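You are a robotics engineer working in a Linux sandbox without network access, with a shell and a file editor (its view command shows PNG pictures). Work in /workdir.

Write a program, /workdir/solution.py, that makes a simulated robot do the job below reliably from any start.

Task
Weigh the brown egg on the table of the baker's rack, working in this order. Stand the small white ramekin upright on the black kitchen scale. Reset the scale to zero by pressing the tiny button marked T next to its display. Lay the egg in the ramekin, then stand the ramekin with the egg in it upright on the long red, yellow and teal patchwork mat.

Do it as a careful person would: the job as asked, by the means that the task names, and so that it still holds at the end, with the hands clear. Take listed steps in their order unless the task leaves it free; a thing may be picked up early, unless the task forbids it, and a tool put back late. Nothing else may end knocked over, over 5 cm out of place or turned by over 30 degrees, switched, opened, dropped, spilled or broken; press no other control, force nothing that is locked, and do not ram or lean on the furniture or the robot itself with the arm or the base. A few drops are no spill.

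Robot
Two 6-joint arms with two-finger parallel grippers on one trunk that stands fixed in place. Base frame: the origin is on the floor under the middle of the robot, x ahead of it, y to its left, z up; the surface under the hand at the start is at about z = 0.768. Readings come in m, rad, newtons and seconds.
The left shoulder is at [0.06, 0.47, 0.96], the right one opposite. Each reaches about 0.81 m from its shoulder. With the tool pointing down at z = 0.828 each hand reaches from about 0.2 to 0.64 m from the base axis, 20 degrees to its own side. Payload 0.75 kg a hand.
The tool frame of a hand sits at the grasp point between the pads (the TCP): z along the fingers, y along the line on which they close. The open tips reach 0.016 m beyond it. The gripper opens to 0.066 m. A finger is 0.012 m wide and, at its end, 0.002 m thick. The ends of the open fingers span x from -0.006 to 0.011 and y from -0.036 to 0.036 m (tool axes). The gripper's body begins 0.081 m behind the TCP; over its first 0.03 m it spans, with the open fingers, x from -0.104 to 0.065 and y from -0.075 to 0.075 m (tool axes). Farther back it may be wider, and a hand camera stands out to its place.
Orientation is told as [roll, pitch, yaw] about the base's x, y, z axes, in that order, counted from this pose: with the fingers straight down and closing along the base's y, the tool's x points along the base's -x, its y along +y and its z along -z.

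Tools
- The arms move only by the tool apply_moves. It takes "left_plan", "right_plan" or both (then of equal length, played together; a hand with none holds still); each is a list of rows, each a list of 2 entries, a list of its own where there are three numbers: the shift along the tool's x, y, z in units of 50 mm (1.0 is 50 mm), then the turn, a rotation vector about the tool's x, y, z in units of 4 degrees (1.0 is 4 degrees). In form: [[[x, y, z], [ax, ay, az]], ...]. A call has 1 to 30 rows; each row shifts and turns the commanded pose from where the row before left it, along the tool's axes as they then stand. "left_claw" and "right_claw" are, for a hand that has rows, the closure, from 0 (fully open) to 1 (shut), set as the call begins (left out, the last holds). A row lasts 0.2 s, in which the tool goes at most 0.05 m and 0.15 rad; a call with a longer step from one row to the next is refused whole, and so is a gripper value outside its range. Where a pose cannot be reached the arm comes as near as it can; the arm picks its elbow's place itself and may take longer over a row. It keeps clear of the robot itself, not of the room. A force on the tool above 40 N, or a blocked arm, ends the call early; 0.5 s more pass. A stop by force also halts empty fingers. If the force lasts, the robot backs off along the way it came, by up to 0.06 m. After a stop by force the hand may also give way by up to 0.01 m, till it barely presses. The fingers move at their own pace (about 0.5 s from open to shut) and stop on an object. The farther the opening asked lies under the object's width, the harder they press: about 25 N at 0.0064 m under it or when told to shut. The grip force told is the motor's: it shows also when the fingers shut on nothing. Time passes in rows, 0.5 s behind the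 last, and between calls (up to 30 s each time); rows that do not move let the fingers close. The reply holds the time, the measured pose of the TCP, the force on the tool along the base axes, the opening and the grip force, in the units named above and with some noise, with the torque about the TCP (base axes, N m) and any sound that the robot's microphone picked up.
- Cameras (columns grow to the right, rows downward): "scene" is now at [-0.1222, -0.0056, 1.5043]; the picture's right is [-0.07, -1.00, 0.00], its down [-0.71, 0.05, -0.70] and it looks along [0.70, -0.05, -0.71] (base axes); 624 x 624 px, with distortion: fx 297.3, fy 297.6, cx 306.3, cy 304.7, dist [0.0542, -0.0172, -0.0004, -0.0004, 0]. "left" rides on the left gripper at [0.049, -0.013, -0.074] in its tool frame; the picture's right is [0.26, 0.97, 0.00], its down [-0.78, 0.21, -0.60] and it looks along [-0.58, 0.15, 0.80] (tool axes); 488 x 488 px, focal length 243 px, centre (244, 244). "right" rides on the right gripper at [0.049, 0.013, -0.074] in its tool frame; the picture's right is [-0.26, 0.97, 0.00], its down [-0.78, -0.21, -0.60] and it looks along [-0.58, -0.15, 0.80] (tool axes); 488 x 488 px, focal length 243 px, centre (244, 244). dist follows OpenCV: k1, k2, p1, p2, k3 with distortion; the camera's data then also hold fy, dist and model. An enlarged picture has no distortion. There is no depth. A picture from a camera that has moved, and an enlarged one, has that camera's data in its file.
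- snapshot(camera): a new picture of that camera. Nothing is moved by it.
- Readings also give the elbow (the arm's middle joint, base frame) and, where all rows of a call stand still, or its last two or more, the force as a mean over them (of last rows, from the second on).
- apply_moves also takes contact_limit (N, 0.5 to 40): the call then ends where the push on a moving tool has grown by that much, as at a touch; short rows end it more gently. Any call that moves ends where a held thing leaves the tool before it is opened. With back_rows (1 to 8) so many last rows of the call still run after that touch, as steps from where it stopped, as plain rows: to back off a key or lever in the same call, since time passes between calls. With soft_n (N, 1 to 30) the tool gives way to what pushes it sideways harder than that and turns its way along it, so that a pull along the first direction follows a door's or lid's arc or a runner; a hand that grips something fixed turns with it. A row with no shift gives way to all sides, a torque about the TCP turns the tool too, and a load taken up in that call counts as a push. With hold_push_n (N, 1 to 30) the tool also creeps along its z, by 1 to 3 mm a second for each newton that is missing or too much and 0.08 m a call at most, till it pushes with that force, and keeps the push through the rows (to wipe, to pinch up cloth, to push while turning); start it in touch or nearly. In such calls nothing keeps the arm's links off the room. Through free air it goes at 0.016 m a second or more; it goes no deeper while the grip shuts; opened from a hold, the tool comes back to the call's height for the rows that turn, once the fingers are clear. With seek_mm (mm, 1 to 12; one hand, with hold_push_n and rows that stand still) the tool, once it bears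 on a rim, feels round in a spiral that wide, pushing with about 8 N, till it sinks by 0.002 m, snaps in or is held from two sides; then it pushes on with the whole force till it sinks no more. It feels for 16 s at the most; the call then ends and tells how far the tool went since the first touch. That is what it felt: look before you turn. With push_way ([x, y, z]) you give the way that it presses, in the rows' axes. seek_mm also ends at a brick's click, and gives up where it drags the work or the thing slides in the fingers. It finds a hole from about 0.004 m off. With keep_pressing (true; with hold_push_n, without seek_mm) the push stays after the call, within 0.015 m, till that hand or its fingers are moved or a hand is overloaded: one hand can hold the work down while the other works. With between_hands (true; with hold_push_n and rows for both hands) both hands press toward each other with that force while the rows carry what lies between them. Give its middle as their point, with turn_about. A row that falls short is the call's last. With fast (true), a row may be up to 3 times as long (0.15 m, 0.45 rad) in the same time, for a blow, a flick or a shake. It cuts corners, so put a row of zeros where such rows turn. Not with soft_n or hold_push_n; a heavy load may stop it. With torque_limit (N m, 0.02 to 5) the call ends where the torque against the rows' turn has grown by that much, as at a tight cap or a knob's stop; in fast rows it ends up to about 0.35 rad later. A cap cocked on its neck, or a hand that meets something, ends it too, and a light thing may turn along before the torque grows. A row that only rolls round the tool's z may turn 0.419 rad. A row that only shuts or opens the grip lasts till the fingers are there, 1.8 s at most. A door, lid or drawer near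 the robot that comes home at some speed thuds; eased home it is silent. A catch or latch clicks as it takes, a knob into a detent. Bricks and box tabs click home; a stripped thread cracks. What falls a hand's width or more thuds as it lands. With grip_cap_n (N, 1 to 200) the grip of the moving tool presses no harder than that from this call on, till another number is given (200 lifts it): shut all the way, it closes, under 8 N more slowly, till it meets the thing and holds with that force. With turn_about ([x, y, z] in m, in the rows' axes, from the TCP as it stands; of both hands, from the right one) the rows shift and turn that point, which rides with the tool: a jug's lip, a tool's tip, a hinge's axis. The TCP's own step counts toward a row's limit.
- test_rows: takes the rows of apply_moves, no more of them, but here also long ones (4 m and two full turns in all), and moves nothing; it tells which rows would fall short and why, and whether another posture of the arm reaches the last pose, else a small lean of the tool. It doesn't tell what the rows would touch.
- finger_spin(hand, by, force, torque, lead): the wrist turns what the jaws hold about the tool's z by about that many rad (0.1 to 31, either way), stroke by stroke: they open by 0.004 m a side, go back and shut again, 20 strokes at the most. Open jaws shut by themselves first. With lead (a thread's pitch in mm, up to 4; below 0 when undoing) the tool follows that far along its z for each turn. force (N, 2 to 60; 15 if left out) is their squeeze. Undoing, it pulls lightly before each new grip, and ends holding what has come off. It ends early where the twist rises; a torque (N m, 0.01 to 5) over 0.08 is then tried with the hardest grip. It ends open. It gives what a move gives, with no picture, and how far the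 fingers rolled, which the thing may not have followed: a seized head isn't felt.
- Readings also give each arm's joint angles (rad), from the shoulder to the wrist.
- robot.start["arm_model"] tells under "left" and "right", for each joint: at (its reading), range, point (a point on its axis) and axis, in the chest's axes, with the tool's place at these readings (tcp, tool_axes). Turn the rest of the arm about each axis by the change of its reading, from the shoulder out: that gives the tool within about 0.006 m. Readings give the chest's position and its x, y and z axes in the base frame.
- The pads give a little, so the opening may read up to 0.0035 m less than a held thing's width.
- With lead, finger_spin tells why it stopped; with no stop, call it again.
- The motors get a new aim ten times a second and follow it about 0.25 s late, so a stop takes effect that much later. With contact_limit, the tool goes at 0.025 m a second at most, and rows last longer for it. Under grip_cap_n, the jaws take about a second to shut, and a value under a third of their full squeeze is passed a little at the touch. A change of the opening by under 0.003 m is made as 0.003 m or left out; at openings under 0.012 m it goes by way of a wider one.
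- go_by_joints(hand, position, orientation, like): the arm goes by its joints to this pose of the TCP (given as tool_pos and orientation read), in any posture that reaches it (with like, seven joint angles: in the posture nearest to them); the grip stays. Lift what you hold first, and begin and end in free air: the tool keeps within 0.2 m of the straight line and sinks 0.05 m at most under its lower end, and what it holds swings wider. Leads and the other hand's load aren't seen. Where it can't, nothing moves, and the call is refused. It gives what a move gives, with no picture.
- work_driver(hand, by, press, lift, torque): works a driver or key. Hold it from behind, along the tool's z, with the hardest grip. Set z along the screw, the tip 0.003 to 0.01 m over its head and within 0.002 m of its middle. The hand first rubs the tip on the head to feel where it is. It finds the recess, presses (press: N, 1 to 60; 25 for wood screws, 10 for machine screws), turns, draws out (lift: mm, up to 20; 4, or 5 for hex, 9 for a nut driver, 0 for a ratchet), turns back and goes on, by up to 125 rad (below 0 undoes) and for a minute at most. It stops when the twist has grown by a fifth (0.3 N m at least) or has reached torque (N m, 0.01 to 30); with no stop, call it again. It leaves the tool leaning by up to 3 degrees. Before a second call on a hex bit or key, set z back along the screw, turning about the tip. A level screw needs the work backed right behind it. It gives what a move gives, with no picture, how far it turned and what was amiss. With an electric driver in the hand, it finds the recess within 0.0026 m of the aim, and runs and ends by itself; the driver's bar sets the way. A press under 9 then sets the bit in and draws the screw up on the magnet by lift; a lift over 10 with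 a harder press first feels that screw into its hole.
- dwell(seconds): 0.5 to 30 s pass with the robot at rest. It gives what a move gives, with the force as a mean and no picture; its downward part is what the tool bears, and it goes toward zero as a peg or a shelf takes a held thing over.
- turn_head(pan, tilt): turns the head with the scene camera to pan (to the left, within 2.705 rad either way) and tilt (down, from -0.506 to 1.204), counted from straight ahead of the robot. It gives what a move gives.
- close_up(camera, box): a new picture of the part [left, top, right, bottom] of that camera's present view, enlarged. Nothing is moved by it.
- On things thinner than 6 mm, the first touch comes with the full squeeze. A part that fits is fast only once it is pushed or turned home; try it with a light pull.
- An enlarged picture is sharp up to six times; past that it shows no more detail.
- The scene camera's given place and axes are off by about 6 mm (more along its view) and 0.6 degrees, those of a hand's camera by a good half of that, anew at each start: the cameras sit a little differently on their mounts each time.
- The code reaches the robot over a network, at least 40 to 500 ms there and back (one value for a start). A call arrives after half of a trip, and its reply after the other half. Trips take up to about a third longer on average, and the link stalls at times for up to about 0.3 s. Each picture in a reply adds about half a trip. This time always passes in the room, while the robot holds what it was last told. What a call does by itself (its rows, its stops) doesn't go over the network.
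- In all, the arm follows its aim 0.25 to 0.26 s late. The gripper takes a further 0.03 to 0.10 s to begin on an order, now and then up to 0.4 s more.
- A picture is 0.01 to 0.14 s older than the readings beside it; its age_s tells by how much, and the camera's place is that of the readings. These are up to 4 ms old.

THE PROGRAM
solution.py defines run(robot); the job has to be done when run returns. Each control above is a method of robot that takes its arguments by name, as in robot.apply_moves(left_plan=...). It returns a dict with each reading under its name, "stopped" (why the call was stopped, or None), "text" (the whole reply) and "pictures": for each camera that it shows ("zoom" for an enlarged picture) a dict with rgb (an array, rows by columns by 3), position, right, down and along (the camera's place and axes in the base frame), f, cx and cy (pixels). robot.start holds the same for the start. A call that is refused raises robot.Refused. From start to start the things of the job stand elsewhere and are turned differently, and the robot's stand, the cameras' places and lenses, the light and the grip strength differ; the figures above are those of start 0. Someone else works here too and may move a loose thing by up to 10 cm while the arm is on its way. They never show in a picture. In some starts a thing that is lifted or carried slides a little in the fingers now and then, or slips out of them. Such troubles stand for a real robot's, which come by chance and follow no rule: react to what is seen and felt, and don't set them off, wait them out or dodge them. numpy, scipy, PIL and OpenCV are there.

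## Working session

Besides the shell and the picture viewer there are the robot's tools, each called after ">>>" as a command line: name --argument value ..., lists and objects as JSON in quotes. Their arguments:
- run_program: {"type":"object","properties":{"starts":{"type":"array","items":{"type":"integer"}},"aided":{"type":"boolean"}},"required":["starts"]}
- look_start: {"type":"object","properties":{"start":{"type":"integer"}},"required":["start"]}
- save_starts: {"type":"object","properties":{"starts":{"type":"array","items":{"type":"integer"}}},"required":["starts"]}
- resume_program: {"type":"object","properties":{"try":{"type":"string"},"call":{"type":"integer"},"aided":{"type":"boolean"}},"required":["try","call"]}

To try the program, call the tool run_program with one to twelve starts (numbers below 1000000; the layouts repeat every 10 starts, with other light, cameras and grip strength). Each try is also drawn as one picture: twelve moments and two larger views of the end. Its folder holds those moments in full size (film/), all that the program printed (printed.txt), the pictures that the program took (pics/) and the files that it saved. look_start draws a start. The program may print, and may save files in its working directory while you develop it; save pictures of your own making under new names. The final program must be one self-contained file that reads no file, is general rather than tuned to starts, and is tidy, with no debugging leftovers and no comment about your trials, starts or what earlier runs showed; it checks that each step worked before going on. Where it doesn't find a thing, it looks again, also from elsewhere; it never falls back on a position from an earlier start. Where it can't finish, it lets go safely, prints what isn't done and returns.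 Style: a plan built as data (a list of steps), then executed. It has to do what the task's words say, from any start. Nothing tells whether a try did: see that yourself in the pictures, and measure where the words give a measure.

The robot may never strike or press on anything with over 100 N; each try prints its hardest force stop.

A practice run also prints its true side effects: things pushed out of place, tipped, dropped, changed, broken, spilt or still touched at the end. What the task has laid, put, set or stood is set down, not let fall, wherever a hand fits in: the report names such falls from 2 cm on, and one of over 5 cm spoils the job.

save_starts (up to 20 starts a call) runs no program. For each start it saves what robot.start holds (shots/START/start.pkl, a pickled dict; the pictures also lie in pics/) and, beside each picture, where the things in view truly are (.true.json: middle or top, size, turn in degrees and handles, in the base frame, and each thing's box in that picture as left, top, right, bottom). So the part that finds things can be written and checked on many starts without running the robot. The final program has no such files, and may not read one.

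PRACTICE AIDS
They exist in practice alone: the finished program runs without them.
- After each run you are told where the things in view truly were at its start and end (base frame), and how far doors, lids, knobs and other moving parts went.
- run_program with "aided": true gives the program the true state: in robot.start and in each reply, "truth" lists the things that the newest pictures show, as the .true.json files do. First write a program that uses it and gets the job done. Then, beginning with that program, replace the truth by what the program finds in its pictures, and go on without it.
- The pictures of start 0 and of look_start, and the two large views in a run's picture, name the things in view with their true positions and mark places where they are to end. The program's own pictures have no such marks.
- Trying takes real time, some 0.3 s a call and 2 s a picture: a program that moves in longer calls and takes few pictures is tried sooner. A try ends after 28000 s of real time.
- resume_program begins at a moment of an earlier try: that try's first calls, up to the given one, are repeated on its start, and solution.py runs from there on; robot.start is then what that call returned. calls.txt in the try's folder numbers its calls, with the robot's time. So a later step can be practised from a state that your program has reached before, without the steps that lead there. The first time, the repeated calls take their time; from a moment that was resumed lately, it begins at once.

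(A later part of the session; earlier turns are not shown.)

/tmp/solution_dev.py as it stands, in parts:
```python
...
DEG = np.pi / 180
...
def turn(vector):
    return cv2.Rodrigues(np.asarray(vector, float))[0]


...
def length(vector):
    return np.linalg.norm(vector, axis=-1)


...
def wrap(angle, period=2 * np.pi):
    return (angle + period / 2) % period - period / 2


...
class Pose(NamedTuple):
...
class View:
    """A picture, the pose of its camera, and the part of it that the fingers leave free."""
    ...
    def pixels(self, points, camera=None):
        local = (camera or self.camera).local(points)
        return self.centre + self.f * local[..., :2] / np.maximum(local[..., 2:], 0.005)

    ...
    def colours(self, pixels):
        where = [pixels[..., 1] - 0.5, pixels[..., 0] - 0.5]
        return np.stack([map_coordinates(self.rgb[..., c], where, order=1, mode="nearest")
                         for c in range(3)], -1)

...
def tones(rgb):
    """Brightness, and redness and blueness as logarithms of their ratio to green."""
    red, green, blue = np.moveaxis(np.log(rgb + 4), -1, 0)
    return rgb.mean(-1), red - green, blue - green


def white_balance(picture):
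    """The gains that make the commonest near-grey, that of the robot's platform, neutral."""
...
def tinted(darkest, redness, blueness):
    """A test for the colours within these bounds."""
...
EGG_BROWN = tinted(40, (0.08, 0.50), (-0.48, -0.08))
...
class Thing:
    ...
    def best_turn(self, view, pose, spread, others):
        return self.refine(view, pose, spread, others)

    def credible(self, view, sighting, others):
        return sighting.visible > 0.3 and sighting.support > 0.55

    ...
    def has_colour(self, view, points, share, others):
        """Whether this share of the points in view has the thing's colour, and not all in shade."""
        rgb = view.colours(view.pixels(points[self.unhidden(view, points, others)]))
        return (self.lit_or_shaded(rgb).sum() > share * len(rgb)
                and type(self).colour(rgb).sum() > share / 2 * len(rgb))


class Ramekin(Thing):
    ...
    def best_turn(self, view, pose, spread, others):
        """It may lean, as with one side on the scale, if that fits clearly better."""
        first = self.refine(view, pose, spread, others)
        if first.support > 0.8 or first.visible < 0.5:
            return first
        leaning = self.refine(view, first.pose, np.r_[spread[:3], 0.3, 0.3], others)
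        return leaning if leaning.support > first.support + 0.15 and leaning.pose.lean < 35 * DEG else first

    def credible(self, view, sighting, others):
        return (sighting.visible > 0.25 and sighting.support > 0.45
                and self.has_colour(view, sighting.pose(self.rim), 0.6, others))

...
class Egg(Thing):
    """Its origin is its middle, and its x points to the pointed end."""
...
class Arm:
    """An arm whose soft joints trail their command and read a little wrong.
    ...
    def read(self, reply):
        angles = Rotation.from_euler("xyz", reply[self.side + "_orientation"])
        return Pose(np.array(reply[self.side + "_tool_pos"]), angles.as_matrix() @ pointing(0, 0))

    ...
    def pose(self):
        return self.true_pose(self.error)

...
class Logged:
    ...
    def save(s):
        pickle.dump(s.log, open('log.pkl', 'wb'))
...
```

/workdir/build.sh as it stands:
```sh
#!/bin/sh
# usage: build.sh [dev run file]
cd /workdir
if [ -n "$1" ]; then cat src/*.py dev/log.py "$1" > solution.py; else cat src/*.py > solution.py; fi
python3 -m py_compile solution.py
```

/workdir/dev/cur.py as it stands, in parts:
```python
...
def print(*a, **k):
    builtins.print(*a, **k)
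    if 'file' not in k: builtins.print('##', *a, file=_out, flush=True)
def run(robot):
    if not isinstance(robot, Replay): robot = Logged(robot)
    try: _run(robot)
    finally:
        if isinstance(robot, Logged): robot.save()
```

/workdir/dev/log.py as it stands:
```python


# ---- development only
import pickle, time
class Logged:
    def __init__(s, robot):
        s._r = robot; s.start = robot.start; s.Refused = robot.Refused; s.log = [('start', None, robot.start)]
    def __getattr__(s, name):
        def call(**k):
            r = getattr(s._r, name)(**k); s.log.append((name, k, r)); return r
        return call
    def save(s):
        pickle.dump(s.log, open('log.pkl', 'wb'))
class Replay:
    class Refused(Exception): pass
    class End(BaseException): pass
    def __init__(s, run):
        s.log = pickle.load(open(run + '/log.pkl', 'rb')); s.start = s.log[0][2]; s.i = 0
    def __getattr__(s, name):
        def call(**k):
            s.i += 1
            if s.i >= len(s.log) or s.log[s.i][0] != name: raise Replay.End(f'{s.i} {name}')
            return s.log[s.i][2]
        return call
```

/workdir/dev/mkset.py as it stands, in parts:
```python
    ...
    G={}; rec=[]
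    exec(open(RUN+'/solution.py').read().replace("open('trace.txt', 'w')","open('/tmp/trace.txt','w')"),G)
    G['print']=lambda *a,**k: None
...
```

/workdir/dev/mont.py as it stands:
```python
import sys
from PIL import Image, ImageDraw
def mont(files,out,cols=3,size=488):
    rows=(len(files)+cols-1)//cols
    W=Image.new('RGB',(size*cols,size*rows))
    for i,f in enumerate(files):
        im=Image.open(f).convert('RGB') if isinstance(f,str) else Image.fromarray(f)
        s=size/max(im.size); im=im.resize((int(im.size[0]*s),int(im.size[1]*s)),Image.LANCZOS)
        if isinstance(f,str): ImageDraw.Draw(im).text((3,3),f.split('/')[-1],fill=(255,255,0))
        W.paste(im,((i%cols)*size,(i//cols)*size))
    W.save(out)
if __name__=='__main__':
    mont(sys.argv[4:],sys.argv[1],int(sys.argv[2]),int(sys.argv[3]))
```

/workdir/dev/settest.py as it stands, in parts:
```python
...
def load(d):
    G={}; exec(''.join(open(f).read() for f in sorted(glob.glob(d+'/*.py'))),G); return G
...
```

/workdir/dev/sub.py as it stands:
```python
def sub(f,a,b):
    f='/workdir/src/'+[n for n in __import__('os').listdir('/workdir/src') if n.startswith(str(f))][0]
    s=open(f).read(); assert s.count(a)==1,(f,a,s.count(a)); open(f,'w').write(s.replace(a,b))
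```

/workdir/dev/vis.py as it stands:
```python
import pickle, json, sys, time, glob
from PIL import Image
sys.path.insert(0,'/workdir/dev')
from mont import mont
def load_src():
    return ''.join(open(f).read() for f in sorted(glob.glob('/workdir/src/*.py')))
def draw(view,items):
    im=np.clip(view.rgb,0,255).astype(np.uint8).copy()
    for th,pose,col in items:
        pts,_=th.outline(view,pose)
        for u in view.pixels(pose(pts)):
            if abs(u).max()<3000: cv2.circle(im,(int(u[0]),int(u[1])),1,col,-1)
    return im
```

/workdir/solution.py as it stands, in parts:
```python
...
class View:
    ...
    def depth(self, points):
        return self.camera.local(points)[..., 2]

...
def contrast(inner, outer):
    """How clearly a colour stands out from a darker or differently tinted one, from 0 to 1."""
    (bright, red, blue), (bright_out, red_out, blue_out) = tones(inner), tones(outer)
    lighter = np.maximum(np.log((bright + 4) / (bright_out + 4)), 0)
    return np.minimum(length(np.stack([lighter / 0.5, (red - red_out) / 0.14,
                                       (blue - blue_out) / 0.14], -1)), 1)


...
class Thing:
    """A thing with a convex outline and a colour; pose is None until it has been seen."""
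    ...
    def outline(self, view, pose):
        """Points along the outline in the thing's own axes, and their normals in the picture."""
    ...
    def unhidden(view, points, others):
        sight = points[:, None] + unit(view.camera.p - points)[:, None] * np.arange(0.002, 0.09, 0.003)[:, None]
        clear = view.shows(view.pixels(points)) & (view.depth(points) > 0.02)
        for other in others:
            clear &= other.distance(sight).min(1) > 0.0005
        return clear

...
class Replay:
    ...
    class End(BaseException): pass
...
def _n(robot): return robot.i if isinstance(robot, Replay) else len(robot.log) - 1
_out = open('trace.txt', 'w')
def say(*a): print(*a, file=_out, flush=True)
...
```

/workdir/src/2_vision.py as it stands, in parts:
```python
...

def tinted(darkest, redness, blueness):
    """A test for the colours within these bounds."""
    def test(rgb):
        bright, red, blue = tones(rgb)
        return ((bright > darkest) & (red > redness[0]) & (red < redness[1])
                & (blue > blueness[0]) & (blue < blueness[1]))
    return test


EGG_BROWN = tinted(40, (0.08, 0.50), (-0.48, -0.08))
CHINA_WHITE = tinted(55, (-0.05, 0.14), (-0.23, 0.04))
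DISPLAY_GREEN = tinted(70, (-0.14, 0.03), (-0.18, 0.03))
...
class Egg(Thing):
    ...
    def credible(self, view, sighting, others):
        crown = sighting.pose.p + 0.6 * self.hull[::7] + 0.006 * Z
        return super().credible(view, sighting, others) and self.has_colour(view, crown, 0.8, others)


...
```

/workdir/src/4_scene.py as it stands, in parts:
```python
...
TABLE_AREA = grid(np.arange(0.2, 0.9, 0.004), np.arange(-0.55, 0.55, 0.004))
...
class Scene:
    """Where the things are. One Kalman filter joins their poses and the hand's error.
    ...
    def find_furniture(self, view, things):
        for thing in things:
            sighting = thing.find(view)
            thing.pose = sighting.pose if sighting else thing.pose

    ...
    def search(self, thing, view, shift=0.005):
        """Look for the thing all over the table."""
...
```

View /tmp/m.png

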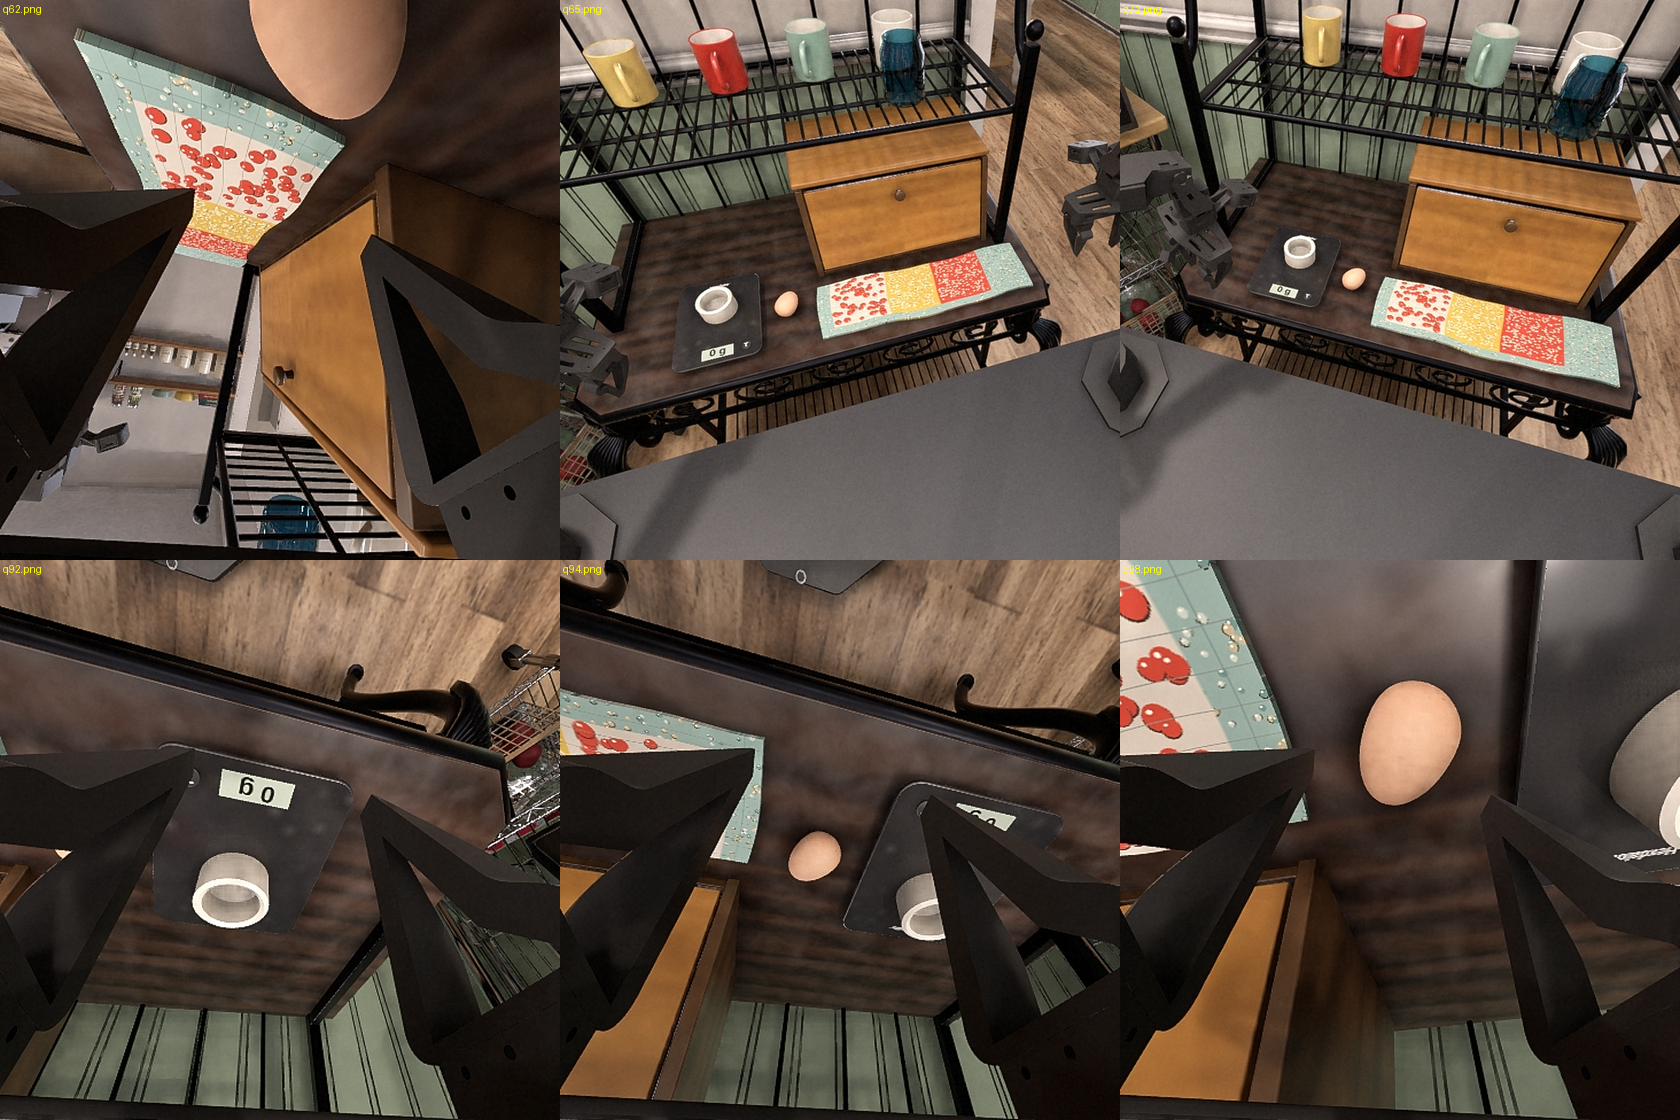

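```bash
cd /workdir && cat dev/headtest.py; cat > t.py <<'EOF'
import sys
exec(open('/workdir/dev/vis.py').read()); exec(load_src())
np.set_printoptions(precision=3,suppress=True)
L=pickle.load(open('runs/024_start67/log.pkl','rb'))
g=white_balance(L[0][2]['pictures']['scene']); print(g)
fs=[]
for i in (9,10,28,29,56,57,66):
    if L[i][0]!='close_up': continue
    p=L[i][2]['pictures']['zoom']; v=View(p,g); e=Egg()
    if abs(p['f']/297-3.1)>.9: continue
    u=v.pixels(np.array([.4699,.1088,.7912]))
    if not (20<u).all() or not (u<580).all(): continue
    si=e.best_turn(v,Pose(np.array([.4699,.1088,.7912]),turn(-.6*Z)),[0.02, 0.02, 0.015, 0.001, 0.001, 1.0],())
    crown=si.pose.p + 0.6 * e.hull[::7] + 0.006 * Z
    rgb=v.colours(v.pixels(crown)); t=np.array(tones(rgb))
    print(i,p['f'],si.pose.p,si.pose.yaw/DEG,si.support,e.credible(v,si,()),EGG_BROWN(rgb).mean(),np.percentile(t,[5,50,95],axis=1).T.tolist())
    x,y=u.astype(int); im=p['rgb'][y-50:y+50,x-50:x+50]; m=EGG_BROWN(v.rgb)[y-50:y+50,x-50:x+50]
    Image.fromarray(np.hstack([im,im*m[...,None]])).save(f'/tmp/q{i}.png'); fs.append(f'/tmp/q{i}.png'); print(im[45,50],im[55,50],im[62,50])
import subprocess; subprocess.run(['python3','/workdir/dev/mont.py','/tmp/m.png','3','400']+fs)
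EOF
python3 t.py | cut -c1-330
```

```text
exec(open('/workdir/dev/vis.py').read()); exec(load_src())
np.set_printoptions(suppress=True,linewidth=200,precision=0)
import hashlib
for run in sys.argv[1:]:
    L=pickle.load(open(run+'/log.pkl','rb'))
    class R: start=L[0][2]
    sc=Scene(R,Arm(R,'left')); done=set()
    for i,(n,k,r) in enumerate(L):
        if n!='close_up' or k['camera']!='scene': continue
        z=624/(k['box'][2]-k['box'][0]); v=View(r['pictures']['zoom'],sc.head_gains)
        T={t['name']:t for t in r.get('truth',[])}
        if z<2:
            if not sc.mat.pose: sc.find_furniture(v,[sc.mat,sc.rack]); print(run,sc.head_gains*100,'mat',sc.mat.pose and sc.mat.pose.p*1000,'rack',sc.rack.pose and sc.rack.pose.p*1000)
        elif z<4 and 'kitchen scale' in T:
            key=str([T[n]['centre'] for n in('ramekin','hen egg') if n in T])
            if key in done: continue
            done.add(key); out=[]
            for t in sc.things: t.pose=None
            sc.nested=None
            for t,n,off in zip(sc.things,('kitchen scale','ramekin','hen egg'),([.0865,0,-.009],[0,0,.017],[0,0,0])):
                t0=time.process_time(); s=sc.search(t,v); dt=time.process_time()-t0
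                out.append(f"{t.name} "+(f"{(t.pose.p+off-T[n]['centre'])*1000 if n in T else 'FALSE'} s{s.support:.2f} l{t.pose.lean/DEG:.0f}" if s else 'MISS' if n in T else '-')+f" {dt:.1f}s")
            print('  ',i,*out,'nested' if sc.nested else '')
[0.933 1.    1.025]
9 771.5 [0.441 0.104 0.826] -32.467108545573225 0.947664025104765 False 0.7218045112781954 [[198.5079772949219, 208.66358947753906, 221.60049438476562], [0.03191051483154297, 0.10988855361938477, 0.17159156799316405], [-0.19561080932617186, -0.1702589988708496, -0.1545485496520996]]
[250 225 187] [255 222 179] [246 186 146]
29 771.5 [0.44  0.104 0.826] -32.37285747224556 0.9481528434053241 False 0.6090225563909775 [[200.71368408203125, 211.0357208251953, 223.35464477539062], [0.019431114196777344, 0.09582042694091797, 0.16086435317993164], [-0.19330873489379882, -0.17069768905639648, -0.14995927810668946]]
[255 233 192] [255 220 183] [253 201 159]
56 774.7 [0.438 0.101 0.825] -31.999093847411427 0.9408701479793572 False 0.6842105263157895 [[199.81565856933594, 209.2735595703125, 223.38788452148438], [0.019336128234863283, 0.10487747192382812, 0.17030048370361325], [-0.19261999130249025, -0.17472505569458008, -0.14821329116821289]]
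[255 228 190] [255 230 191] [255 220 181]
66 774.7 [0.438 0.101 0.825] -31.99910464908445 0.9414894903966735 False 0.6917293233082706 [[199.62200012207032, 209.17674255371094, 222.7972869873047], [0.021556663513183593, 0.10472822189331055, 0.169005012512207], [-0.19444055557250978, -0.1726236343383789, -0.1457951545715332]]
[255 231 191] [255 228 189] [254 216 176]
```

```bash
cd /workdir && python3 - <<'EOF'
exec(open('dev/sub.py').read())
sub(2,'''def tinted(darkest, redness, blueness):
    """A test for the colours within these bounds."""
    def test(rgb):
        bright, red, blue = tones(rgb)
        return ((bright > darkest) & (red > redness[0]) & (red < redness[1])
                & (blue > blueness[0]) & (blue < blueness[1]))
    return test


EGG_BROWN = tinted(40, (0.08, 0.50), (-0.48, -0.08))
''','''def tinted(darkest, redness, blueness, glare=np.inf):
    """A test for the colours within these bounds. Brighter than glare, the red is clipped."""
    def test(rgb):
        bright, red, blue = tones(rgb)
        return ((bright > darkest) & ((red > redness[0]) | (bright > glare)) & (red < redness[1])
                & (blue > blueness[0]) & (blue < blueness[1]))
    return test


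EGG_BROWN = tinted(40, (0.08, 0.50), (-0.48, -0.08), glare=200)
''')
EOF
cat > dev/eggfp.py <<'EOF'
exec(open('/workdir/dev/vis.py').read()); exec(load_src())
np.set_printoptions(suppress=True,linewidth=200,precision=0)
for run in sys.argv[1:]:
    L=pickle.load(open(run+'/log.pkl','rb'))
    class R: start=L[0][2]
    sc=Scene(R,Arm(R,'left')); out=[]; n3=0
    for i,(n,k,r) in enumerate(L):
        if n!='close_up' or k['camera']!='scene': continue
        z=624/(k['box'][2]-k['box'][0]); v=View(r['pictures']['zoom'],sc.head_gains)
        T={t['name']:t for t in r.get('truth',[])}
        if z<2 and not sc.mat.pose: sc.find_furniture(v,[sc.mat,sc.rack])
        elif 2<z<4 and 'hen egg' in T and T['hen egg']['centre'][2]<.795 and 'ramekin' in T and n3<2:
            n3+=1
            sc.ramekin.pose=sc.egg.pose=None; sc.search(sc.scale,v); sc.search(sc.ramekin,v)
            s=sc.search(sc.egg,v); c=np.array(T['hen egg']['centre'])
            out.append(f"true {s.support:.2f} d{length(sc.egg.pose.p-c)*1000:.0f} y{wrap(sc.egg.pose.yaw-T['hen egg']['yaw']*DEG)/DEG:.0f}" if s else 'MISS')
            keep=TABLE_AREA; TABLE_AREA=keep[length(keep-(sc.egg.pose.p if s else c)[:2])>.055]; sc.egg.pose=None
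            s=sc.search(sc.egg,v); TABLE_AREA=keep
            if s: out.append(f"FALSE {s.support:.2f} {sc.egg.pose.p*1000}")
    print(run,*out,sep=' | ',flush=True)
EOF
ls -d runs/013* runs/014* runs/018* runs/024* | xargs -n 12 -P2 python3 dev/eggfp.py
```

```text
runs/018_start54 | true 0.98 d14 y3 | true 0.98 d14 y3
runs/013_start41 | true 0.92 d14 y1 | true 0.92 d14 y0
runs/013_start43 | true 0.96 d6 y6 | true 0.96 d6 y6
runs/018_start55 | true 0.92 d13 y2 | true 0.92 d13 y2
runs/018_start56 | true 0.98 d17 y6 | true 0.98 d17 y6
runs/013_start45 | true 0.90 d11 y2 | true 0.90 d11 y2
runs/013_start46 | true 0.98 d14 y5 | true 0.98 d14 y5
runs/018_start59 | true 0.97 d20 y13 | true 0.97 d20 y13
runs/013_start49 | true 0.97 d6 y13 | true 0.97 d6 y13
runs/024_start55 | true 0.93 d13 y3 | true 0.93 d13 y3
runs/014_start42 | true 0.93 d13 y2 | true 0.93 d13 y2
runs/024_start60 | true 0.90 d13 y1 | true 0.90 d13 y2
runs/014_start45 | true 0.90 d12 y3 | true 0.90 d12 y3
runs/024_start61 | true 0.92 d12 y-0 | true 0.92 d12 y-0
runs/014_start46 | true 0.98 d14 y6 | true 0.98 d14 y6
runs/024_start62 | true 0.94 d15 y2 | true 0.94 d15 y2
runs/014_start47 | true 0.95 d6 y3 | true 0.95 d6 y3
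runs/024_start66 | true 0.97 d6 y6 | true 0.97 d6 y6
runs/014_start48 | true 0.91 d4 y1 | true 0.91 d4 y1
runs/024_start67 | true 0.95 d12 y4 | true 0.95 d12 y6
runs/018_start50 | true 0.92 d5 y-0 | true 0.92 d5 y1
runs/018_start53 | true 0.95 d8 y5 | true 0.95 d8 y5
```

```bash
cd /workdir && cat > t.py <<'EOF'
import sys
exec(open('/workdir/dev/vis.py').read())
RUN='runs/024_start67'
exec(open(RUN+'/solution.py').read().replace("open('trace.txt', 'w')","open('/tmp/trace.txt','w')"))
import builtins; print=builtins.print
np.set_printoptions(precision=3)
_s=Scene.search
def se(s,t,v,*a):
    r=_s(s,t,v,*a)
    if r and t is s.egg:
        print(s.robot.i,r.support,r.visible,r.pose.p,t.pose.p)
        im=draw(v,[(t,r.pose,(0,255,0))]); x,y=v.pixels(r.pose.p).astype(int); Image.fromarray(im[max(y-80,0):y+80,max(x-80,0):x+80]).save(f'/tmp/q{s.robot.i}.png')
    if s.robot.i>60: raise Replay.End()
    return r
Scene.search=se
try: run(Replay(RUN))
except Replay.End: pass
EOF
python3 t.py; python3 dev/mont.py /tmp/m.png 2 400 /tmp/q45.png /tmp/q59.png
```

```text
11 0.9466011916326248 0.84375 [0.442 0.104 0.824] [0.47  0.109 0.791]
Next: stand the ramekin on the scale
45 0.5594951323026105 0.578125 [0.475 0.125 0.789] [0.473 0.125 0.791]
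Next: reset the scale to zero
59 0.5904552196080742 0.734375 [0.489 0.057 0.778] [0.477 0.056 0.791]
Next: lay the egg in the ramekin
Trouble: the egg isn't where it was
```

View /tmp/m.png

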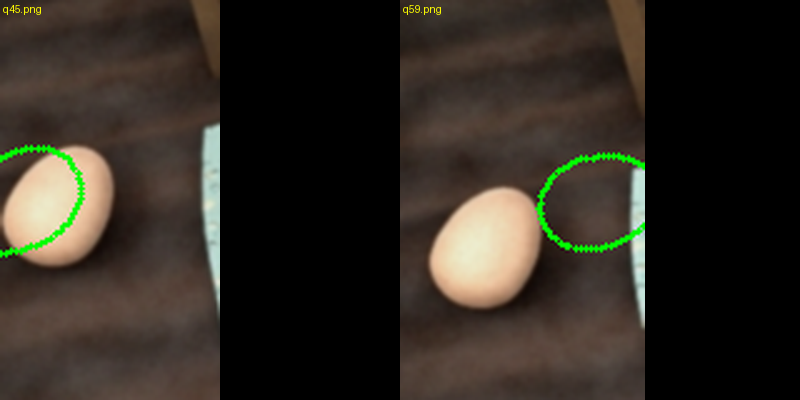

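```bash
cd /workdir && cat > dev/supports.py <<'EOF'
import sys
exec(open('/workdir/dev/vis.py').read())
import builtins
for RUN in sys.argv[1:]:
    exec(open(RUN+'/solution.py').read().replace("open('trace.txt', 'w')","open('/tmp/trace%d.txt','w')"%hash(RUN)))
    print=lambda *a,**k: None
    out=[]; rob=Replay(RUN)
    _t=Thing.track
    def tr(s,v,reach,spread,others=()):
        r=_t(s,v,reach,spread,others)
        if isinstance(s,Egg) and r:
            pts,n=s.outline(v,r.pose); cl=s.unhidden(v,r.pose(pts),others)
            px=v.pixels(r.pose(pts))[cl]; ac=n[cl]*s.band*v.f/v.depth(r.pose.p)
            c=contrast(v.colours(px-ac),v.colours(px+ac))
            out.append(f'{rob.i}:{r.support:.2f}/{np.median(c):.1f}' if r.support<.8 or np.median(c)<.9 else '.')
        return r
    Thing.track=tr
    try: run(rob)
    except Replay.End: pass
    builtins.print(RUN,*out,flush=True)
EOF
ls -d runs/014_start4[2578] runs/018_start5[03469] runs/024* | xargs -n 8 -P2 python3 dev/supports.py
```

```text
runs/014_start42 . . . . . . . . . .
runs/018_start59 . 33:0.72/1.0 . 49:0.78/1.0 51:0.56/1.0 55:0.74/1.0 . . . . . . .
runs/024_start55 . . . . . . . . .
runs/014_start45 . . . 47:0.80/1.0 . . 58:0.75/1.0 . .
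runs/024_start60 . . . . . . . . . . .
runs/014_start47 . . . . . 49:0.76/1.0 52:0.80/1.0 54:0.78/1.0 56:0.69/1.0 59:0.79/1.0
runs/024_start61 . . . . . 52:0.78/1.0 . . .
runs/014_start48 . . . . . . . . .
runs/024_start62 . . . . . . . . . .
runs/024_start66 . . . . 52:0.79/1.0 . . . . . . . .
runs/018_start50 . . . . . . . . . . .
runs/018_start53 . . . . 48:0.66/1.0 51:0.77/1.0 . . .
runs/018_start54 . . . . 49:0.75/1.0 . . . .
runs/024_start67 . . 62:0.57/1.0 . . 103:0.80/1.0 106:0.80/1.0 . 111:0.79/1.0 .
runs/018_start56 . 33:0.77/1.0 . . . . . . . . .
```

```bash
cd /workdir && python3 - <<'EOF'
exec(open('dev/sub.py').read())
sub(2,'''        return super().credible(view, sighting, others) and self.has_colour(view, crown, 0.8, others)
''','''        return (super().credible(view, sighting, others) and self.has_colour(view, crown, 0.8, others)
                and self.stands_out(view, sighting.pose, others))

    def stands_out(self, view, pose, others):
        """Whether most of the outline parts clearly different colours, unlike the grain of brown wood."""
        points, normals = self.outline(view, pose)
        pixels, across = view.pixels(pose(points)), normals * self.band * view.f / view.depth(pose.p)
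        steps = contrast(view.colours(pixels - across), view.colours(pixels + across))
        return np.median(steps[self.unhidden(view, pose(points), others)]) > 0.7
''')
EOF
./build.sh dev/cur.py; python3 dev/eggfp.py runs/024_start67 runs/018_start59; cat > t.py <<'EOF'
exec(open('/workdir/dev/vis.py').read()); exec(load_src())
L=pickle.load(open('runs/024_start67/log.pkl','rb')); g=white_balance(L[0][2]['pictures']['scene']); e=Egg()
for i,p,y in ((45,[0.475,0.125,0.789],120),(59,[0.489,0.057,0.778],-85)):
    print(e.stands_out(View(L[i][2]['pictures']['zoom'],g),Pose(np.array(p),turn(y*DEG*Z)),()))
EOF
python3 t.py
```

```text
runs/024_start67 | true 0.95 d12 y4 | true 0.95 d12 y6
runs/018_start59 | true 0.97 d20 y13 | true 0.97 d20 y13
True
False
```

>>> run_program --starts '[63,64,68,69,70,71,72,73]' --aided true

```text
start 63: the program ran to its end; ended at 178 s after 89 calls; force stops 0; side effects: none; picture: runs/025_start63/film.png
truly, at the start (base frame, m): ramekin middle [0.408, 0.065, 0.787], turned 20.0 degrees; kitchen scale pan top [0.488, 0.21, 0.788], turned -90.0 degrees; kitchen scale tare button middle [0.384, 0.155, 0.789], slid to -0.0 (shut 0.0, open 0.002); hen egg middle [0.568, 0.052, 0.791], turned -59.0 degrees; quilted table mat middle [0.431, -0.233, 0.773], its own corners [[0.502, -0.474, 0.773], [0.501, 0.002, 0.773], [0.363, 0.008, 0.773], [0.364, -0.469, 0.773]], 100% lying open; bread box door middle [0.564, -0.215, 0.882], turned to -0.0 degrees (shut 0.0, open 92.0); blue canning jar middle [0.615, -0.25, 1.181], turned 90.0 degrees; kitchen scale middle [0.47, 0.21, 0.779], turned -90.0 degrees; bread box middle [0.689, -0.215, 0.884], turned -90.0 degrees
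truly, at the end (base frame, m): ramekin middle [0.43, -0.06, 0.793], turned 26.0 degrees; kitchen scale pan top [0.488, 0.21, 0.788], turned -90.0 degrees; kitchen scale tare button middle [0.384, 0.155, 0.789], slid to -0.0 (shut 0.0, open 0.002); hen egg middle [0.432, -0.059, 0.806], turned -22.0 degrees; quilted table mat middle [0.431, -0.232, 0.773], its own corners [[0.502, -0.474, 0.773], [0.501, 0.002, 0.773], [0.363, 0.008, 0.773], [0.364, -0.469, 0.773]], 100% lying open; kitchen scale middle [0.47, 0.21, 0.779], turned -90.0 degrees; bread box door middle [0.564, -0.215, 0.882], turned to -0.0 degrees (shut 0.0, open 92.0); microwave stop button middle [0.501, 0.661, 1.068], slid to -0.0 (shut 0.0, open 0.002); microwave start button middle [0.539, 0.633, 1.068], slid to -0.0 (shut 0.0, open 0.002); microwave timer dial middle [0.513, 0.636, 1.15], turned to 0.0 degrees (shut 0.0, open 270.0); blue canning jar middle [0.615, -0.25, 1.181], turned 90.0 degrees
truly, parts that move: kitchen scale tare button slides from 0 (shut) to 2 (open) mm: -0 at the start, -0 to 2 on the way, -0 at the end; bread box door turns from 0 (shut) to 92 (open) degrees: -0 at the start, -0 to -0 on the way, -0 at the end; microwave start button slides from 0 (shut) to 2 (open) mm: -0 at the start, -0 to -0 on the way, -0 at the end; microwave stop button slides from 0 (shut) to 2 (open) mm: -0 at the start, -0 to -0 on the way, -0 at the end; microwave timer dial turns from 0 (shut) to 270 (open) degrees: 0 at the start, 0 to 0 on the way, 0 at the end
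Next: stand the ramekin on the scale
Next: reset the scale to zero
Next: lay the egg in the ramekin
Next: stand the ramekin with the egg on the mat
All steps are done.

start 64: the program ran to its end; ended at 321 s after 347 calls; force stops 0; side effects: none; picture: runs/025_start64/film.png
truly, at the start (base frame, m): ramekin middle [0.471, 0.06, 0.787], turned 23.0 degrees; kitchen scale pan top [0.538, 0.21, 0.788], turned -90.0 degrees; kitchen scale tare button middle [0.434, 0.155, 0.789], slid to -0.0 (shut 0.0, open 0.002); hen egg middle [0.601, 0.046, 0.791], turned -169.0 degrees; quilted table mat middle [0.481, -0.233, 0.773], its own corners [[0.552, -0.474, 0.773], [0.551, 0.002, 0.773], [0.413, 0.008, 0.773], [0.414, -0.469, 0.773]], 100% lying open; kitchen scale middle [0.52, 0.21, 0.779], turned -90.0 degrees; bread box door middle [0.614, -0.215, 0.882], turned to -0.0 degrees (shut 0.0, open 92.0); blue canning jar middle [0.665, -0.25, 1.181], turned 90.0 degrees
truly, at the end (base frame, m): ramekin middle [0.471, 0.06, 0.787], turned 23.0 degrees; kitchen scale pan top [0.538, 0.21, 0.788], turned -90.0 degrees; kitchen scale tare button middle [0.434, 0.155, 0.789], slid to -0.0 (shut 0.0, open 0.002); hen egg middle [0.601, 0.046, 0.791], turned -169.0 degrees; quilted table mat middle [0.481, -0.233, 0.773], its own corners [[0.552, -0.474, 0.773], [0.551, 0.002, 0.773], [0.413, 0.008, 0.773], [0.414, -0.469, 0.773]], 100% lying open; kitchen scale middle [0.52, 0.21, 0.779], turned -90.0 degrees; bread box door middle [0.614, -0.215, 0.882], turned to -0.0 degrees (shut 0.0, open 92.0)
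truly, parts that move: kitchen scale tare button slides from 0 (shut) to 2 (open) mm: -0 at the start, -0 to -0 on the way, -0 at the end; bread box door turns from 0 (shut) to 92 (open) degrees: -0 at the start, -0 to -0 on the way, -0 at the end
Trouble: there is no free way
Trouble: there is no free way
Trouble: there is no free way
Trouble: there is no free way
Trouble: there is no free way
Trouble: there is no free way
Trouble: there is no free way
Trouble: there is no free way
Trouble: there is no free way
Trouble: there is no free way
Trouble: there is no free way
Trouble: there is no free way
Trouble: there is no free way
Trouble: there is no free way
Not done: stand the ramekin on the scale; reset the scale to zero; lay the egg in the ramekin; stand the ramekin with the egg on the mat

start 68: the program ran to its end; ended at 159 s after 87 calls; force stops 0; side effects: none; picture: runs/025_start68/film.png
truly, at the start (base frame, m): ramekin middle [0.461, 0.071, 0.787], turned 180.0 degrees; kitchen scale pan top [0.538, 0.21, 0.788], turned -90.0 degrees; kitchen scale tare button middle [0.434, 0.155, 0.789], slid to -0.0 (shut 0.0, open 0.002); hen egg middle [0.622, 0.076, 0.791], turned 8.0 degrees; quilted table mat middle [0.481, -0.232, 0.773], its own corners [[0.553, -0.474, 0.773], [0.551, 0.003, 0.773], [0.413, 0.008, 0.773], [0.414, -0.469, 0.773]], 100% lying open; bread box door middle [0.614, -0.215, 0.882], turned to -0.0 degrees (shut 0.0, open 92.0); kitchen scale middle [0.52, 0.21, 0.779], turned -90.0 degrees; blue canning jar middle [0.665, -0.25, 1.181], turned 90.0 degrees
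truly, at the end (base frame, m): ramekin middle [0.479, -0.065, 0.793], turned 168.0 degrees; kitchen scale pan top [0.538, 0.21, 0.788], turned -90.0 degrees; hen egg middle [0.48, -0.066, 0.806], turned -13.0 degrees; quilted table mat middle [0.481, -0.232, 0.773], its own corners [[0.553, -0.474, 0.773], [0.551, 0.003, 0.773], [0.413, 0.008, 0.773], [0.414, -0.469, 0.773]], 100% lying open; kitchen scale middle [0.52, 0.21, 0.779], turned -90.0 degrees; bread box door middle [0.614, -0.215, 0.882], turned to -0.0 degrees (shut 0.0, open 92.0)
truly, parts that move: kitchen scale tare button slides from 0 (shut) to 2 (open) mm: -0 at the start, -0 to 2 on the way, -0 at the end; bread box door turns from 0 (shut) to 92 (open) degrees: -0 at the start, -0 to -0 on the way, -0 at the end; microwave stop button slides from 0 (shut) to 2 (open) mm: -0 at the start, -0 to -0 on the way, -0 at the end; microwave start button slides from 0 (shut) to 2 (open) mm: -0 at the start, -0 to -0 on the way, -0 at the end
Next: stand the ramekin on the scale
Next: reset the scale to zero
Next: lay the egg in the ramekin
Next: stand the ramekin with the egg on the mat
All steps are done.

start 69: the program ran to its end; ended at 216 s after 109 calls; force stops 0; side effects: none; picture: runs/025_start69/film.png
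truly, at the start (base frame, m): ramekin middle [0.413, 0.073, 0.787], turned 7.0 degrees; kitchen scale pan top [0.538, 0.21, 0.788], turned -90.0 degrees; kitchen scale tare button middle [0.434, 0.155, 0.789], slid to -0.0 (shut 0.0, open 0.002); hen egg middle [0.69, 0.09, 0.791], turned -98.0 degrees; quilted table mat middle [0.481, -0.233, 0.773], its own corners [[0.552, -0.474, 0.773], [0.551, 0.002, 0.773], [0.413, 0.008, 0.773], [0.414, -0.469, 0.773]], 100% lying open; kitchen scale middle [0.52, 0.21, 0.779], turned -90.0 degrees; bread box door middle [0.614, -0.215, 0.882], turned to -0.0 degrees (shut 0.0, open 92.0); blue canning jar middle [0.665, -0.25, 1.181], turned 90.0 degrees; microwave start button middle [0.589, 0.633, 1.068], slid to -0.0 (shut 0.0, open 0.002); microwave timer dial middle [0.563, 0.636, 1.15], turned to 0.0 degrees (shut 0.0, open 270.0); microwave stop button middle [0.551, 0.661, 1.068], slid to -0.0 (shut 0.0, open 0.002)
truly, at the end (base frame, m): ramekin middle [0.476, -0.061, 0.793], turned 59.0 degrees; kitchen scale pan top [0.538, 0.21, 0.788], turned -90.0 degrees; kitchen scale tare button middle [0.434, 0.155, 0.789], slid to -0.0 (shut 0.0, open 0.002); hen egg middle [0.476, -0.062, 0.806], turned -9.0 degrees; quilted table mat middle [0.481, -0.233, 0.773], its own corners [[0.552, -0.474, 0.773], [0.551, 0.002, 0.773], [0.413, 0.008, 0.773], [0.414, -0.469, 0.773]], 100% lying open; kitchen scale middle [0.52, 0.21, 0.779], turned -90.0 degrees; bread box door middle [0.614, -0.215, 0.882], turned to -0.0 degrees (shut 0.0, open 92.0)
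truly, parts that move: kitchen scale tare button slides from 0 (shut) to 2 (open) mm: -0 at the start, -0 to 2 on the way, -0 at the end; bread box door turns from 0 (shut) to 92 (open) degrees: -0 at the start, -0 to -0 on the way, -0 at the end; microwave start button slides from 0 (shut) to 2 (open) mm: -0 at the start, -0 to -0 on the way, -0 at the end; microwave timer dial turns from 0 (shut) to 270 (open) degrees: 0 at the start, 0 to 0 on the way, 0 at the end; microwave stop button slides from 0 (shut) to 2 (open) mm: -0 at the start, -0 to -0 on the way, -0 at the end
Next: stand the ramekin on the scale
Next: reset the scale to zero
Next: lay the egg in the ramekin
Next: stand the ramekin with the egg on the mat
All steps are done.

start 70: the program ran to its end; ended at 199 s after 87 calls; force stops 0; side effects: none; picture: runs/025_start70/film.png
truly, at the start (base frame, m): ramekin middle [0.506, 0.101, 0.787], turned -1.0 degrees; kitchen scale pan top [0.538, 0.26, 0.788], turned -90.0 degrees; kitchen scale tare button middle [0.434, 0.205, 0.789], slid to -0.0 (shut 0.0, open 0.002); hen egg middle [0.595, 0.117, 0.791], turned -16.0 degrees; quilted table mat middle [0.481, -0.183, 0.773], its own corners [[0.552, -0.424, 0.773], [0.551, 0.052, 0.773], [0.413, 0.058, 0.773], [0.414, -0.419, 0.773]], 100% lying open; bread box door middle [0.614, -0.165, 0.882], turned to -0.0 degrees (shut 0.0, open 92.0); kitchen scale middle [0.52, 0.26, 0.779], turned -90.0 degrees; blue canning jar middle [0.665, -0.2, 1.181], turned 90.0 degrees
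truly, at the end (base frame, m): ramekin middle [0.478, -0.009, 0.793], turned 66.0 degrees; kitchen scale pan top [0.538, 0.26, 0.788], turned -90.0 degrees; hen egg middle [0.479, -0.01, 0.807], turned 11.0 degrees; quilted table mat middle [0.481, -0.183, 0.773], its own corners [[0.552, -0.424, 0.773], [0.551, 0.052, 0.773], [0.413, 0.058, 0.773], [0.414, -0.419, 0.773]], 100% lying open; kitchen scale middle [0.52, 0.26, 0.779], turned -90.0 degrees
truly, parts that move: kitchen scale tare button slides from 0 (shut) to 2 (open) mm: -0 at the start, -0 to 2 on the way, -0 at the end; bread box door turns from 0 (shut) to 92 (open) degrees: -0 at the start, -0 to -0 on the way, -0 at the end; microwave start button slides from 0 (shut) to 2 (open) mm: -0 at the start, -0 to -0 on the way, -0 at the end; microwave stop button slides from 0 (shut) to 2 (open) mm: -0 at the start, -0 to -0 on the way, -0 at the end
Next: stand the ramekin on the scale
Next: reset the scale to zero
Next: lay the egg in the ramekin
Next: stand the ramekin with the egg on the mat
All steps are done.

start 71: the program ran to its end; ended at 185 s after 92 calls; force stops 0; side effects: none; picture: runs/025_start71/film.png
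truly, at the start (base frame, m): ramekin middle [0.36, 0.022, 0.787], turned 90.0 degrees; kitchen scale pan top [0.488, 0.16, 0.788], turned -90.0 degrees; kitchen scale tare button middle [0.384, 0.105, 0.789], slid to -0.0 (shut 0.0, open 0.002); hen egg middle [0.486, -0.009, 0.791], turned -14.0 degrees; quilted table mat middle [0.431, -0.283, 0.773], its own corners [[0.502, -0.524, 0.773], [0.501, -0.048, 0.773], [0.363, -0.042, 0.773], [0.364, -0.519, 0.773]], 100% lying open; kitchen scale middle [0.47, 0.16, 0.779], turned -90.0 degrees; bread box door middle [0.564, -0.265, 0.882], turned to -0.0 degrees (shut 0.0, open 92.0); blue canning jar middle [0.615, -0.3, 1.181], turned 90.0 degrees; bread box middle [0.689, -0.265, 0.884], turned -90.0 degrees
truly, at the end (base frame, m): ramekin middle [0.425, -0.114, 0.793], turned 148.0 degrees; kitchen scale pan top [0.488, 0.16, 0.788], turned -90.0 degrees; kitchen scale tare button middle [0.384, 0.105, 0.789], slid to -0.0 (shut 0.0, open 0.002); hen egg middle [0.425, -0.116, 0.807], turned -9.0 degrees; quilted table mat middle [0.431, -0.283, 0.773], its own corners [[0.502, -0.524, 0.773], [0.501, -0.048, 0.773], [0.363, -0.042, 0.773], [0.364, -0.519, 0.773]], 100% lying open; kitchen scale middle [0.47, 0.16, 0.779], turned -90.0 degrees; bread box door middle [0.564, -0.265, 0.882], turned to -0.0 degrees (shut 0.0, open 92.0); microwave stop button middle [0.501, 0.611, 1.068], slid to -0.0 (shut 0.0, open 0.002); microwave start button middle [0.539, 0.583, 1.068], slid to -0.0 (shut 0.0, open 0.002); microwave timer dial middle [0.513, 0.586, 1.15], turned to 0.0 degrees (shut 0.0, open 270.0); blue canning jar middle [0.615, -0.3, 1.181], turned 90.0 degrees
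truly, parts that move: kitchen scale tare button slides from 0 (shut) to 2 (open) mm: -0 at the start, -0 to 2 on the way, -0 at the end; bread box door turns from 0 (shut) to 92 (open) degrees: -0 at the start, -0 to -0 on the way, -0 at the end; microwave stop button slides from 0 (shut) to 2 (open) mm: -0 at the start, -0 to -0 on the way, -0 at the end; microwave start button slides from 0 (shut) to 2 (open) mm: -0 at the start, -0 to -0 on the way, -0 at the end; microwave timer dial turns from 0 (shut) to 270 (open) degrees: 0 at the start, 0 to 0 on the way, 0 at the end
Next: stand the ramekin on the scale
Next: reset the scale to zero
Next: lay the egg in the ramekin
Next: stand the ramekin with the egg on the mat
All steps are done.

start 72: the program ran to its end; ended at 167 s after 86 calls; force stops 0; side effects: none; picture: runs/025_start72/film.png
truly, at the start (base frame, m): ramekin middle [0.357, 0.011, 0.787], turned -163.0 degrees; kitchen scale pan top [0.488, 0.16, 0.788], turned -90.0 degrees; kitchen scale tare button middle [0.384, 0.105, 0.789], slid to -0.0 (shut 0.0, open 0.002); hen egg middle [0.494, 0.013, 0.791], turned -23.0 degrees; quilted table mat middle [0.431, -0.283, 0.773], its own corners [[0.502, -0.524, 0.773], [0.501, -0.048, 0.773], [0.363, -0.042, 0.773], [0.364, -0.519, 0.773]], 100% lying open; kitchen scale middle [0.47, 0.16, 0.779], turned -90.0 degrees; bread box door middle [0.564, -0.265, 0.882], turned to -0.0 degrees (shut 0.0, open 92.0); blue canning jar middle [0.615, -0.3, 1.181], turned 90.0 degrees; mug middle [0.752, -0.145, 1.172], turned 165.0 degrees
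truly, at the end (base frame, m): ramekin middle [0.429, -0.113, 0.793], turned 140.0 degrees; kitchen scale pan top [0.488, 0.16, 0.788], turned -90.0 degrees; kitchen scale tare button middle [0.384, 0.105, 0.789], slid to -0.0 (shut 0.0, open 0.002); hen egg middle [0.43, -0.113, 0.806], turned -79.0 degrees; quilted table mat middle [0.431, -0.283, 0.773], its own corners [[0.502, -0.524, 0.773], [0.501, -0.048, 0.773], [0.363, -0.042, 0.773], [0.364, -0.519, 0.773]], 100% lying open; kitchen scale middle [0.47, 0.16, 0.779], turned -90.0 degrees; bread box door middle [0.564, -0.265, 0.882], turned to -0.0 degrees (shut 0.0, open 92.0); microwave stop button middle [0.501, 0.611, 1.068], slid to -0.0 (shut 0.0, open 0.002); microwave start button middle [0.539, 0.583, 1.068], slid to -0.0 (shut 0.0, open 0.002); microwave timer dial middle [0.513, 0.586, 1.15], turned to 0.0 degrees (shut 0.0, open 270.0); blue canning jar middle [0.615, -0.3, 1.181], turned 90.0 degrees
truly, parts that move: kitchen scale tare button slides from 0 (shut) to 2 (open) mm: -0 at the start, -0 to 2 on the way, -0 at the end; bread box door turns from 0 (shut) to 92 (open) degrees: -0 at the start, -0 to -0 on the way, -0 at the end; microwave stop button slides from 0 (shut) to 2 (open) mm: -0 at the start, -0 to -0 on the way, -0 at the end; microwave start button slides from 0 (shut) to 2 (open) mm: -0 at the start, -0 to -0 on the way, -0 at the end; microwave timer dial turns from 0 (shut) to 270 (open) degrees: 0 at the start, 0 to 0 on the way, 0 at the end
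Next: stand the ramekin on the scale
Next: reset the scale to zero
Next: lay the egg in the ramekin
Next: stand the ramekin with the egg on the mat
All steps are done.

start 73: the program ran to its end; ended at 271 s after 157 calls; force stops 1, the hardest at 48 N; side effects: hen egg broken; picture: runs/025_start73/film.png
truly, at the start (base frame, m): ramekin middle [0.408, 0.065, 0.787], turned 20.0 degrees; kitchen scale pan top [0.488, 0.21, 0.788], turned -90.0 degrees; kitchen scale tare button middle [0.384, 0.155, 0.789], slid to -0.0 (shut 0.0, open 0.002); hen egg middle [0.568, 0.052, 0.791], turned -59.0 degrees; quilted table mat middle [0.431, -0.233, 0.773], its own corners [[0.502, -0.474, 0.773], [0.501, 0.002, 0.773], [0.363, 0.008, 0.773], [0.364, -0.469, 0.773]], 100% lying open; kitchen scale middle [0.47, 0.21, 0.779], turned -90.0 degrees; bread box door middle [0.564, -0.215, 0.882], turned to -0.0 degrees (shut 0.0, open 92.0); blue canning jar middle [0.615, -0.25, 1.181], turned 90.0 degrees
truly, at the end (base frame, m): ramekin middle [0.431, -0.058, 0.793], turned -146.0 degrees; kitchen scale pan top [0.488, 0.21, 0.788], turned -90.0 degrees; kitchen scale tare button middle [0.384, 0.155, 0.789], slid to -0.0 (shut 0.0, open 0.002); hen egg middle [-6.339, 343.434, -59.993], turned -103.0 degrees; quilted table mat middle [0.431, -0.233, 0.773], its own corners [[0.502, -0.474, 0.773], [0.501, 0.002, 0.773], [0.363, 0.008, 0.773], [0.364, -0.469, 0.773]], 100% lying open; kitchen scale middle [0.47, 0.21, 0.779], turned -90.0 degrees; bread box door middle [0.564, -0.215, 0.882], turned to -0.0 degrees (shut 0.0, open 92.0); microwave stop button middle [0.501, 0.661, 1.068], slid to -0.0 (shut 0.0, open 0.002);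 blue canning jar middle [0.615, -0.25, 1.181], turned 90.0 degrees; microwave start button middle [0.539, 0.633, 1.068], slid to -0.0 (shut 0.0, open 0.002); microwave timer dial middle [0.513, 0.636, 1.15], turned to 0.0 degrees (shut 0.0, open 270.0)
truly, parts that move: kitchen scale tare button slides from 0 (shut) to 2 (open) mm: -0 at the start, -0 to 2 on the way, -0 at the end; bread box door turns from 0 (shut) to 92 (open) degrees: -0 at the start, -0 to -0 on the way, -0 at the end; microwave stop button slides from 0 (shut) to 2 (open) mm: -0 at the start, -0 to -0 on the way, -0 at the end; microwave start button slides from 0 (shut) to 2 (open) mm: -0 at the start, -0 to -0 on the way, -0 at the end; microwave timer dial turns from 0 (shut) to 270 (open) degrees: 0 at the start, 0 to 0 on the way, 0 at the end; air fryer timer dial turns from 0 (shut) to 240 (open) degrees: 0 at the start, 0 to 0 on the way, 0 at the end; air fryer temperature dial turns from 0 (shut) to 250 (open) degrees: 0 at the start, 0 to 0 on the way, 0 at the end; microwave door turns from 0 (shut) to 100 (open) degrees: 0 at the start, 0 to 0 on the way, 0 at the end
Next: stand the ramekin on the scale
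Next: reset the scale to zero
Next: lay the egg in the ramekin
Trouble: there is no free way
Next: stand the ramekin on the scale
Trouble: the ramekin isn't where it was
Next: stand the ramekin on the scale
Trouble: the left arm stopped: stopped in row 6 (left hand): the force on the tool passed its limit at 48 N (the readings are from after the stop); the commanded pose is now the measured one
Next: stand the ramekin on the scale
Next: stand the ramekin with the egg on the mat
All steps are done.
```

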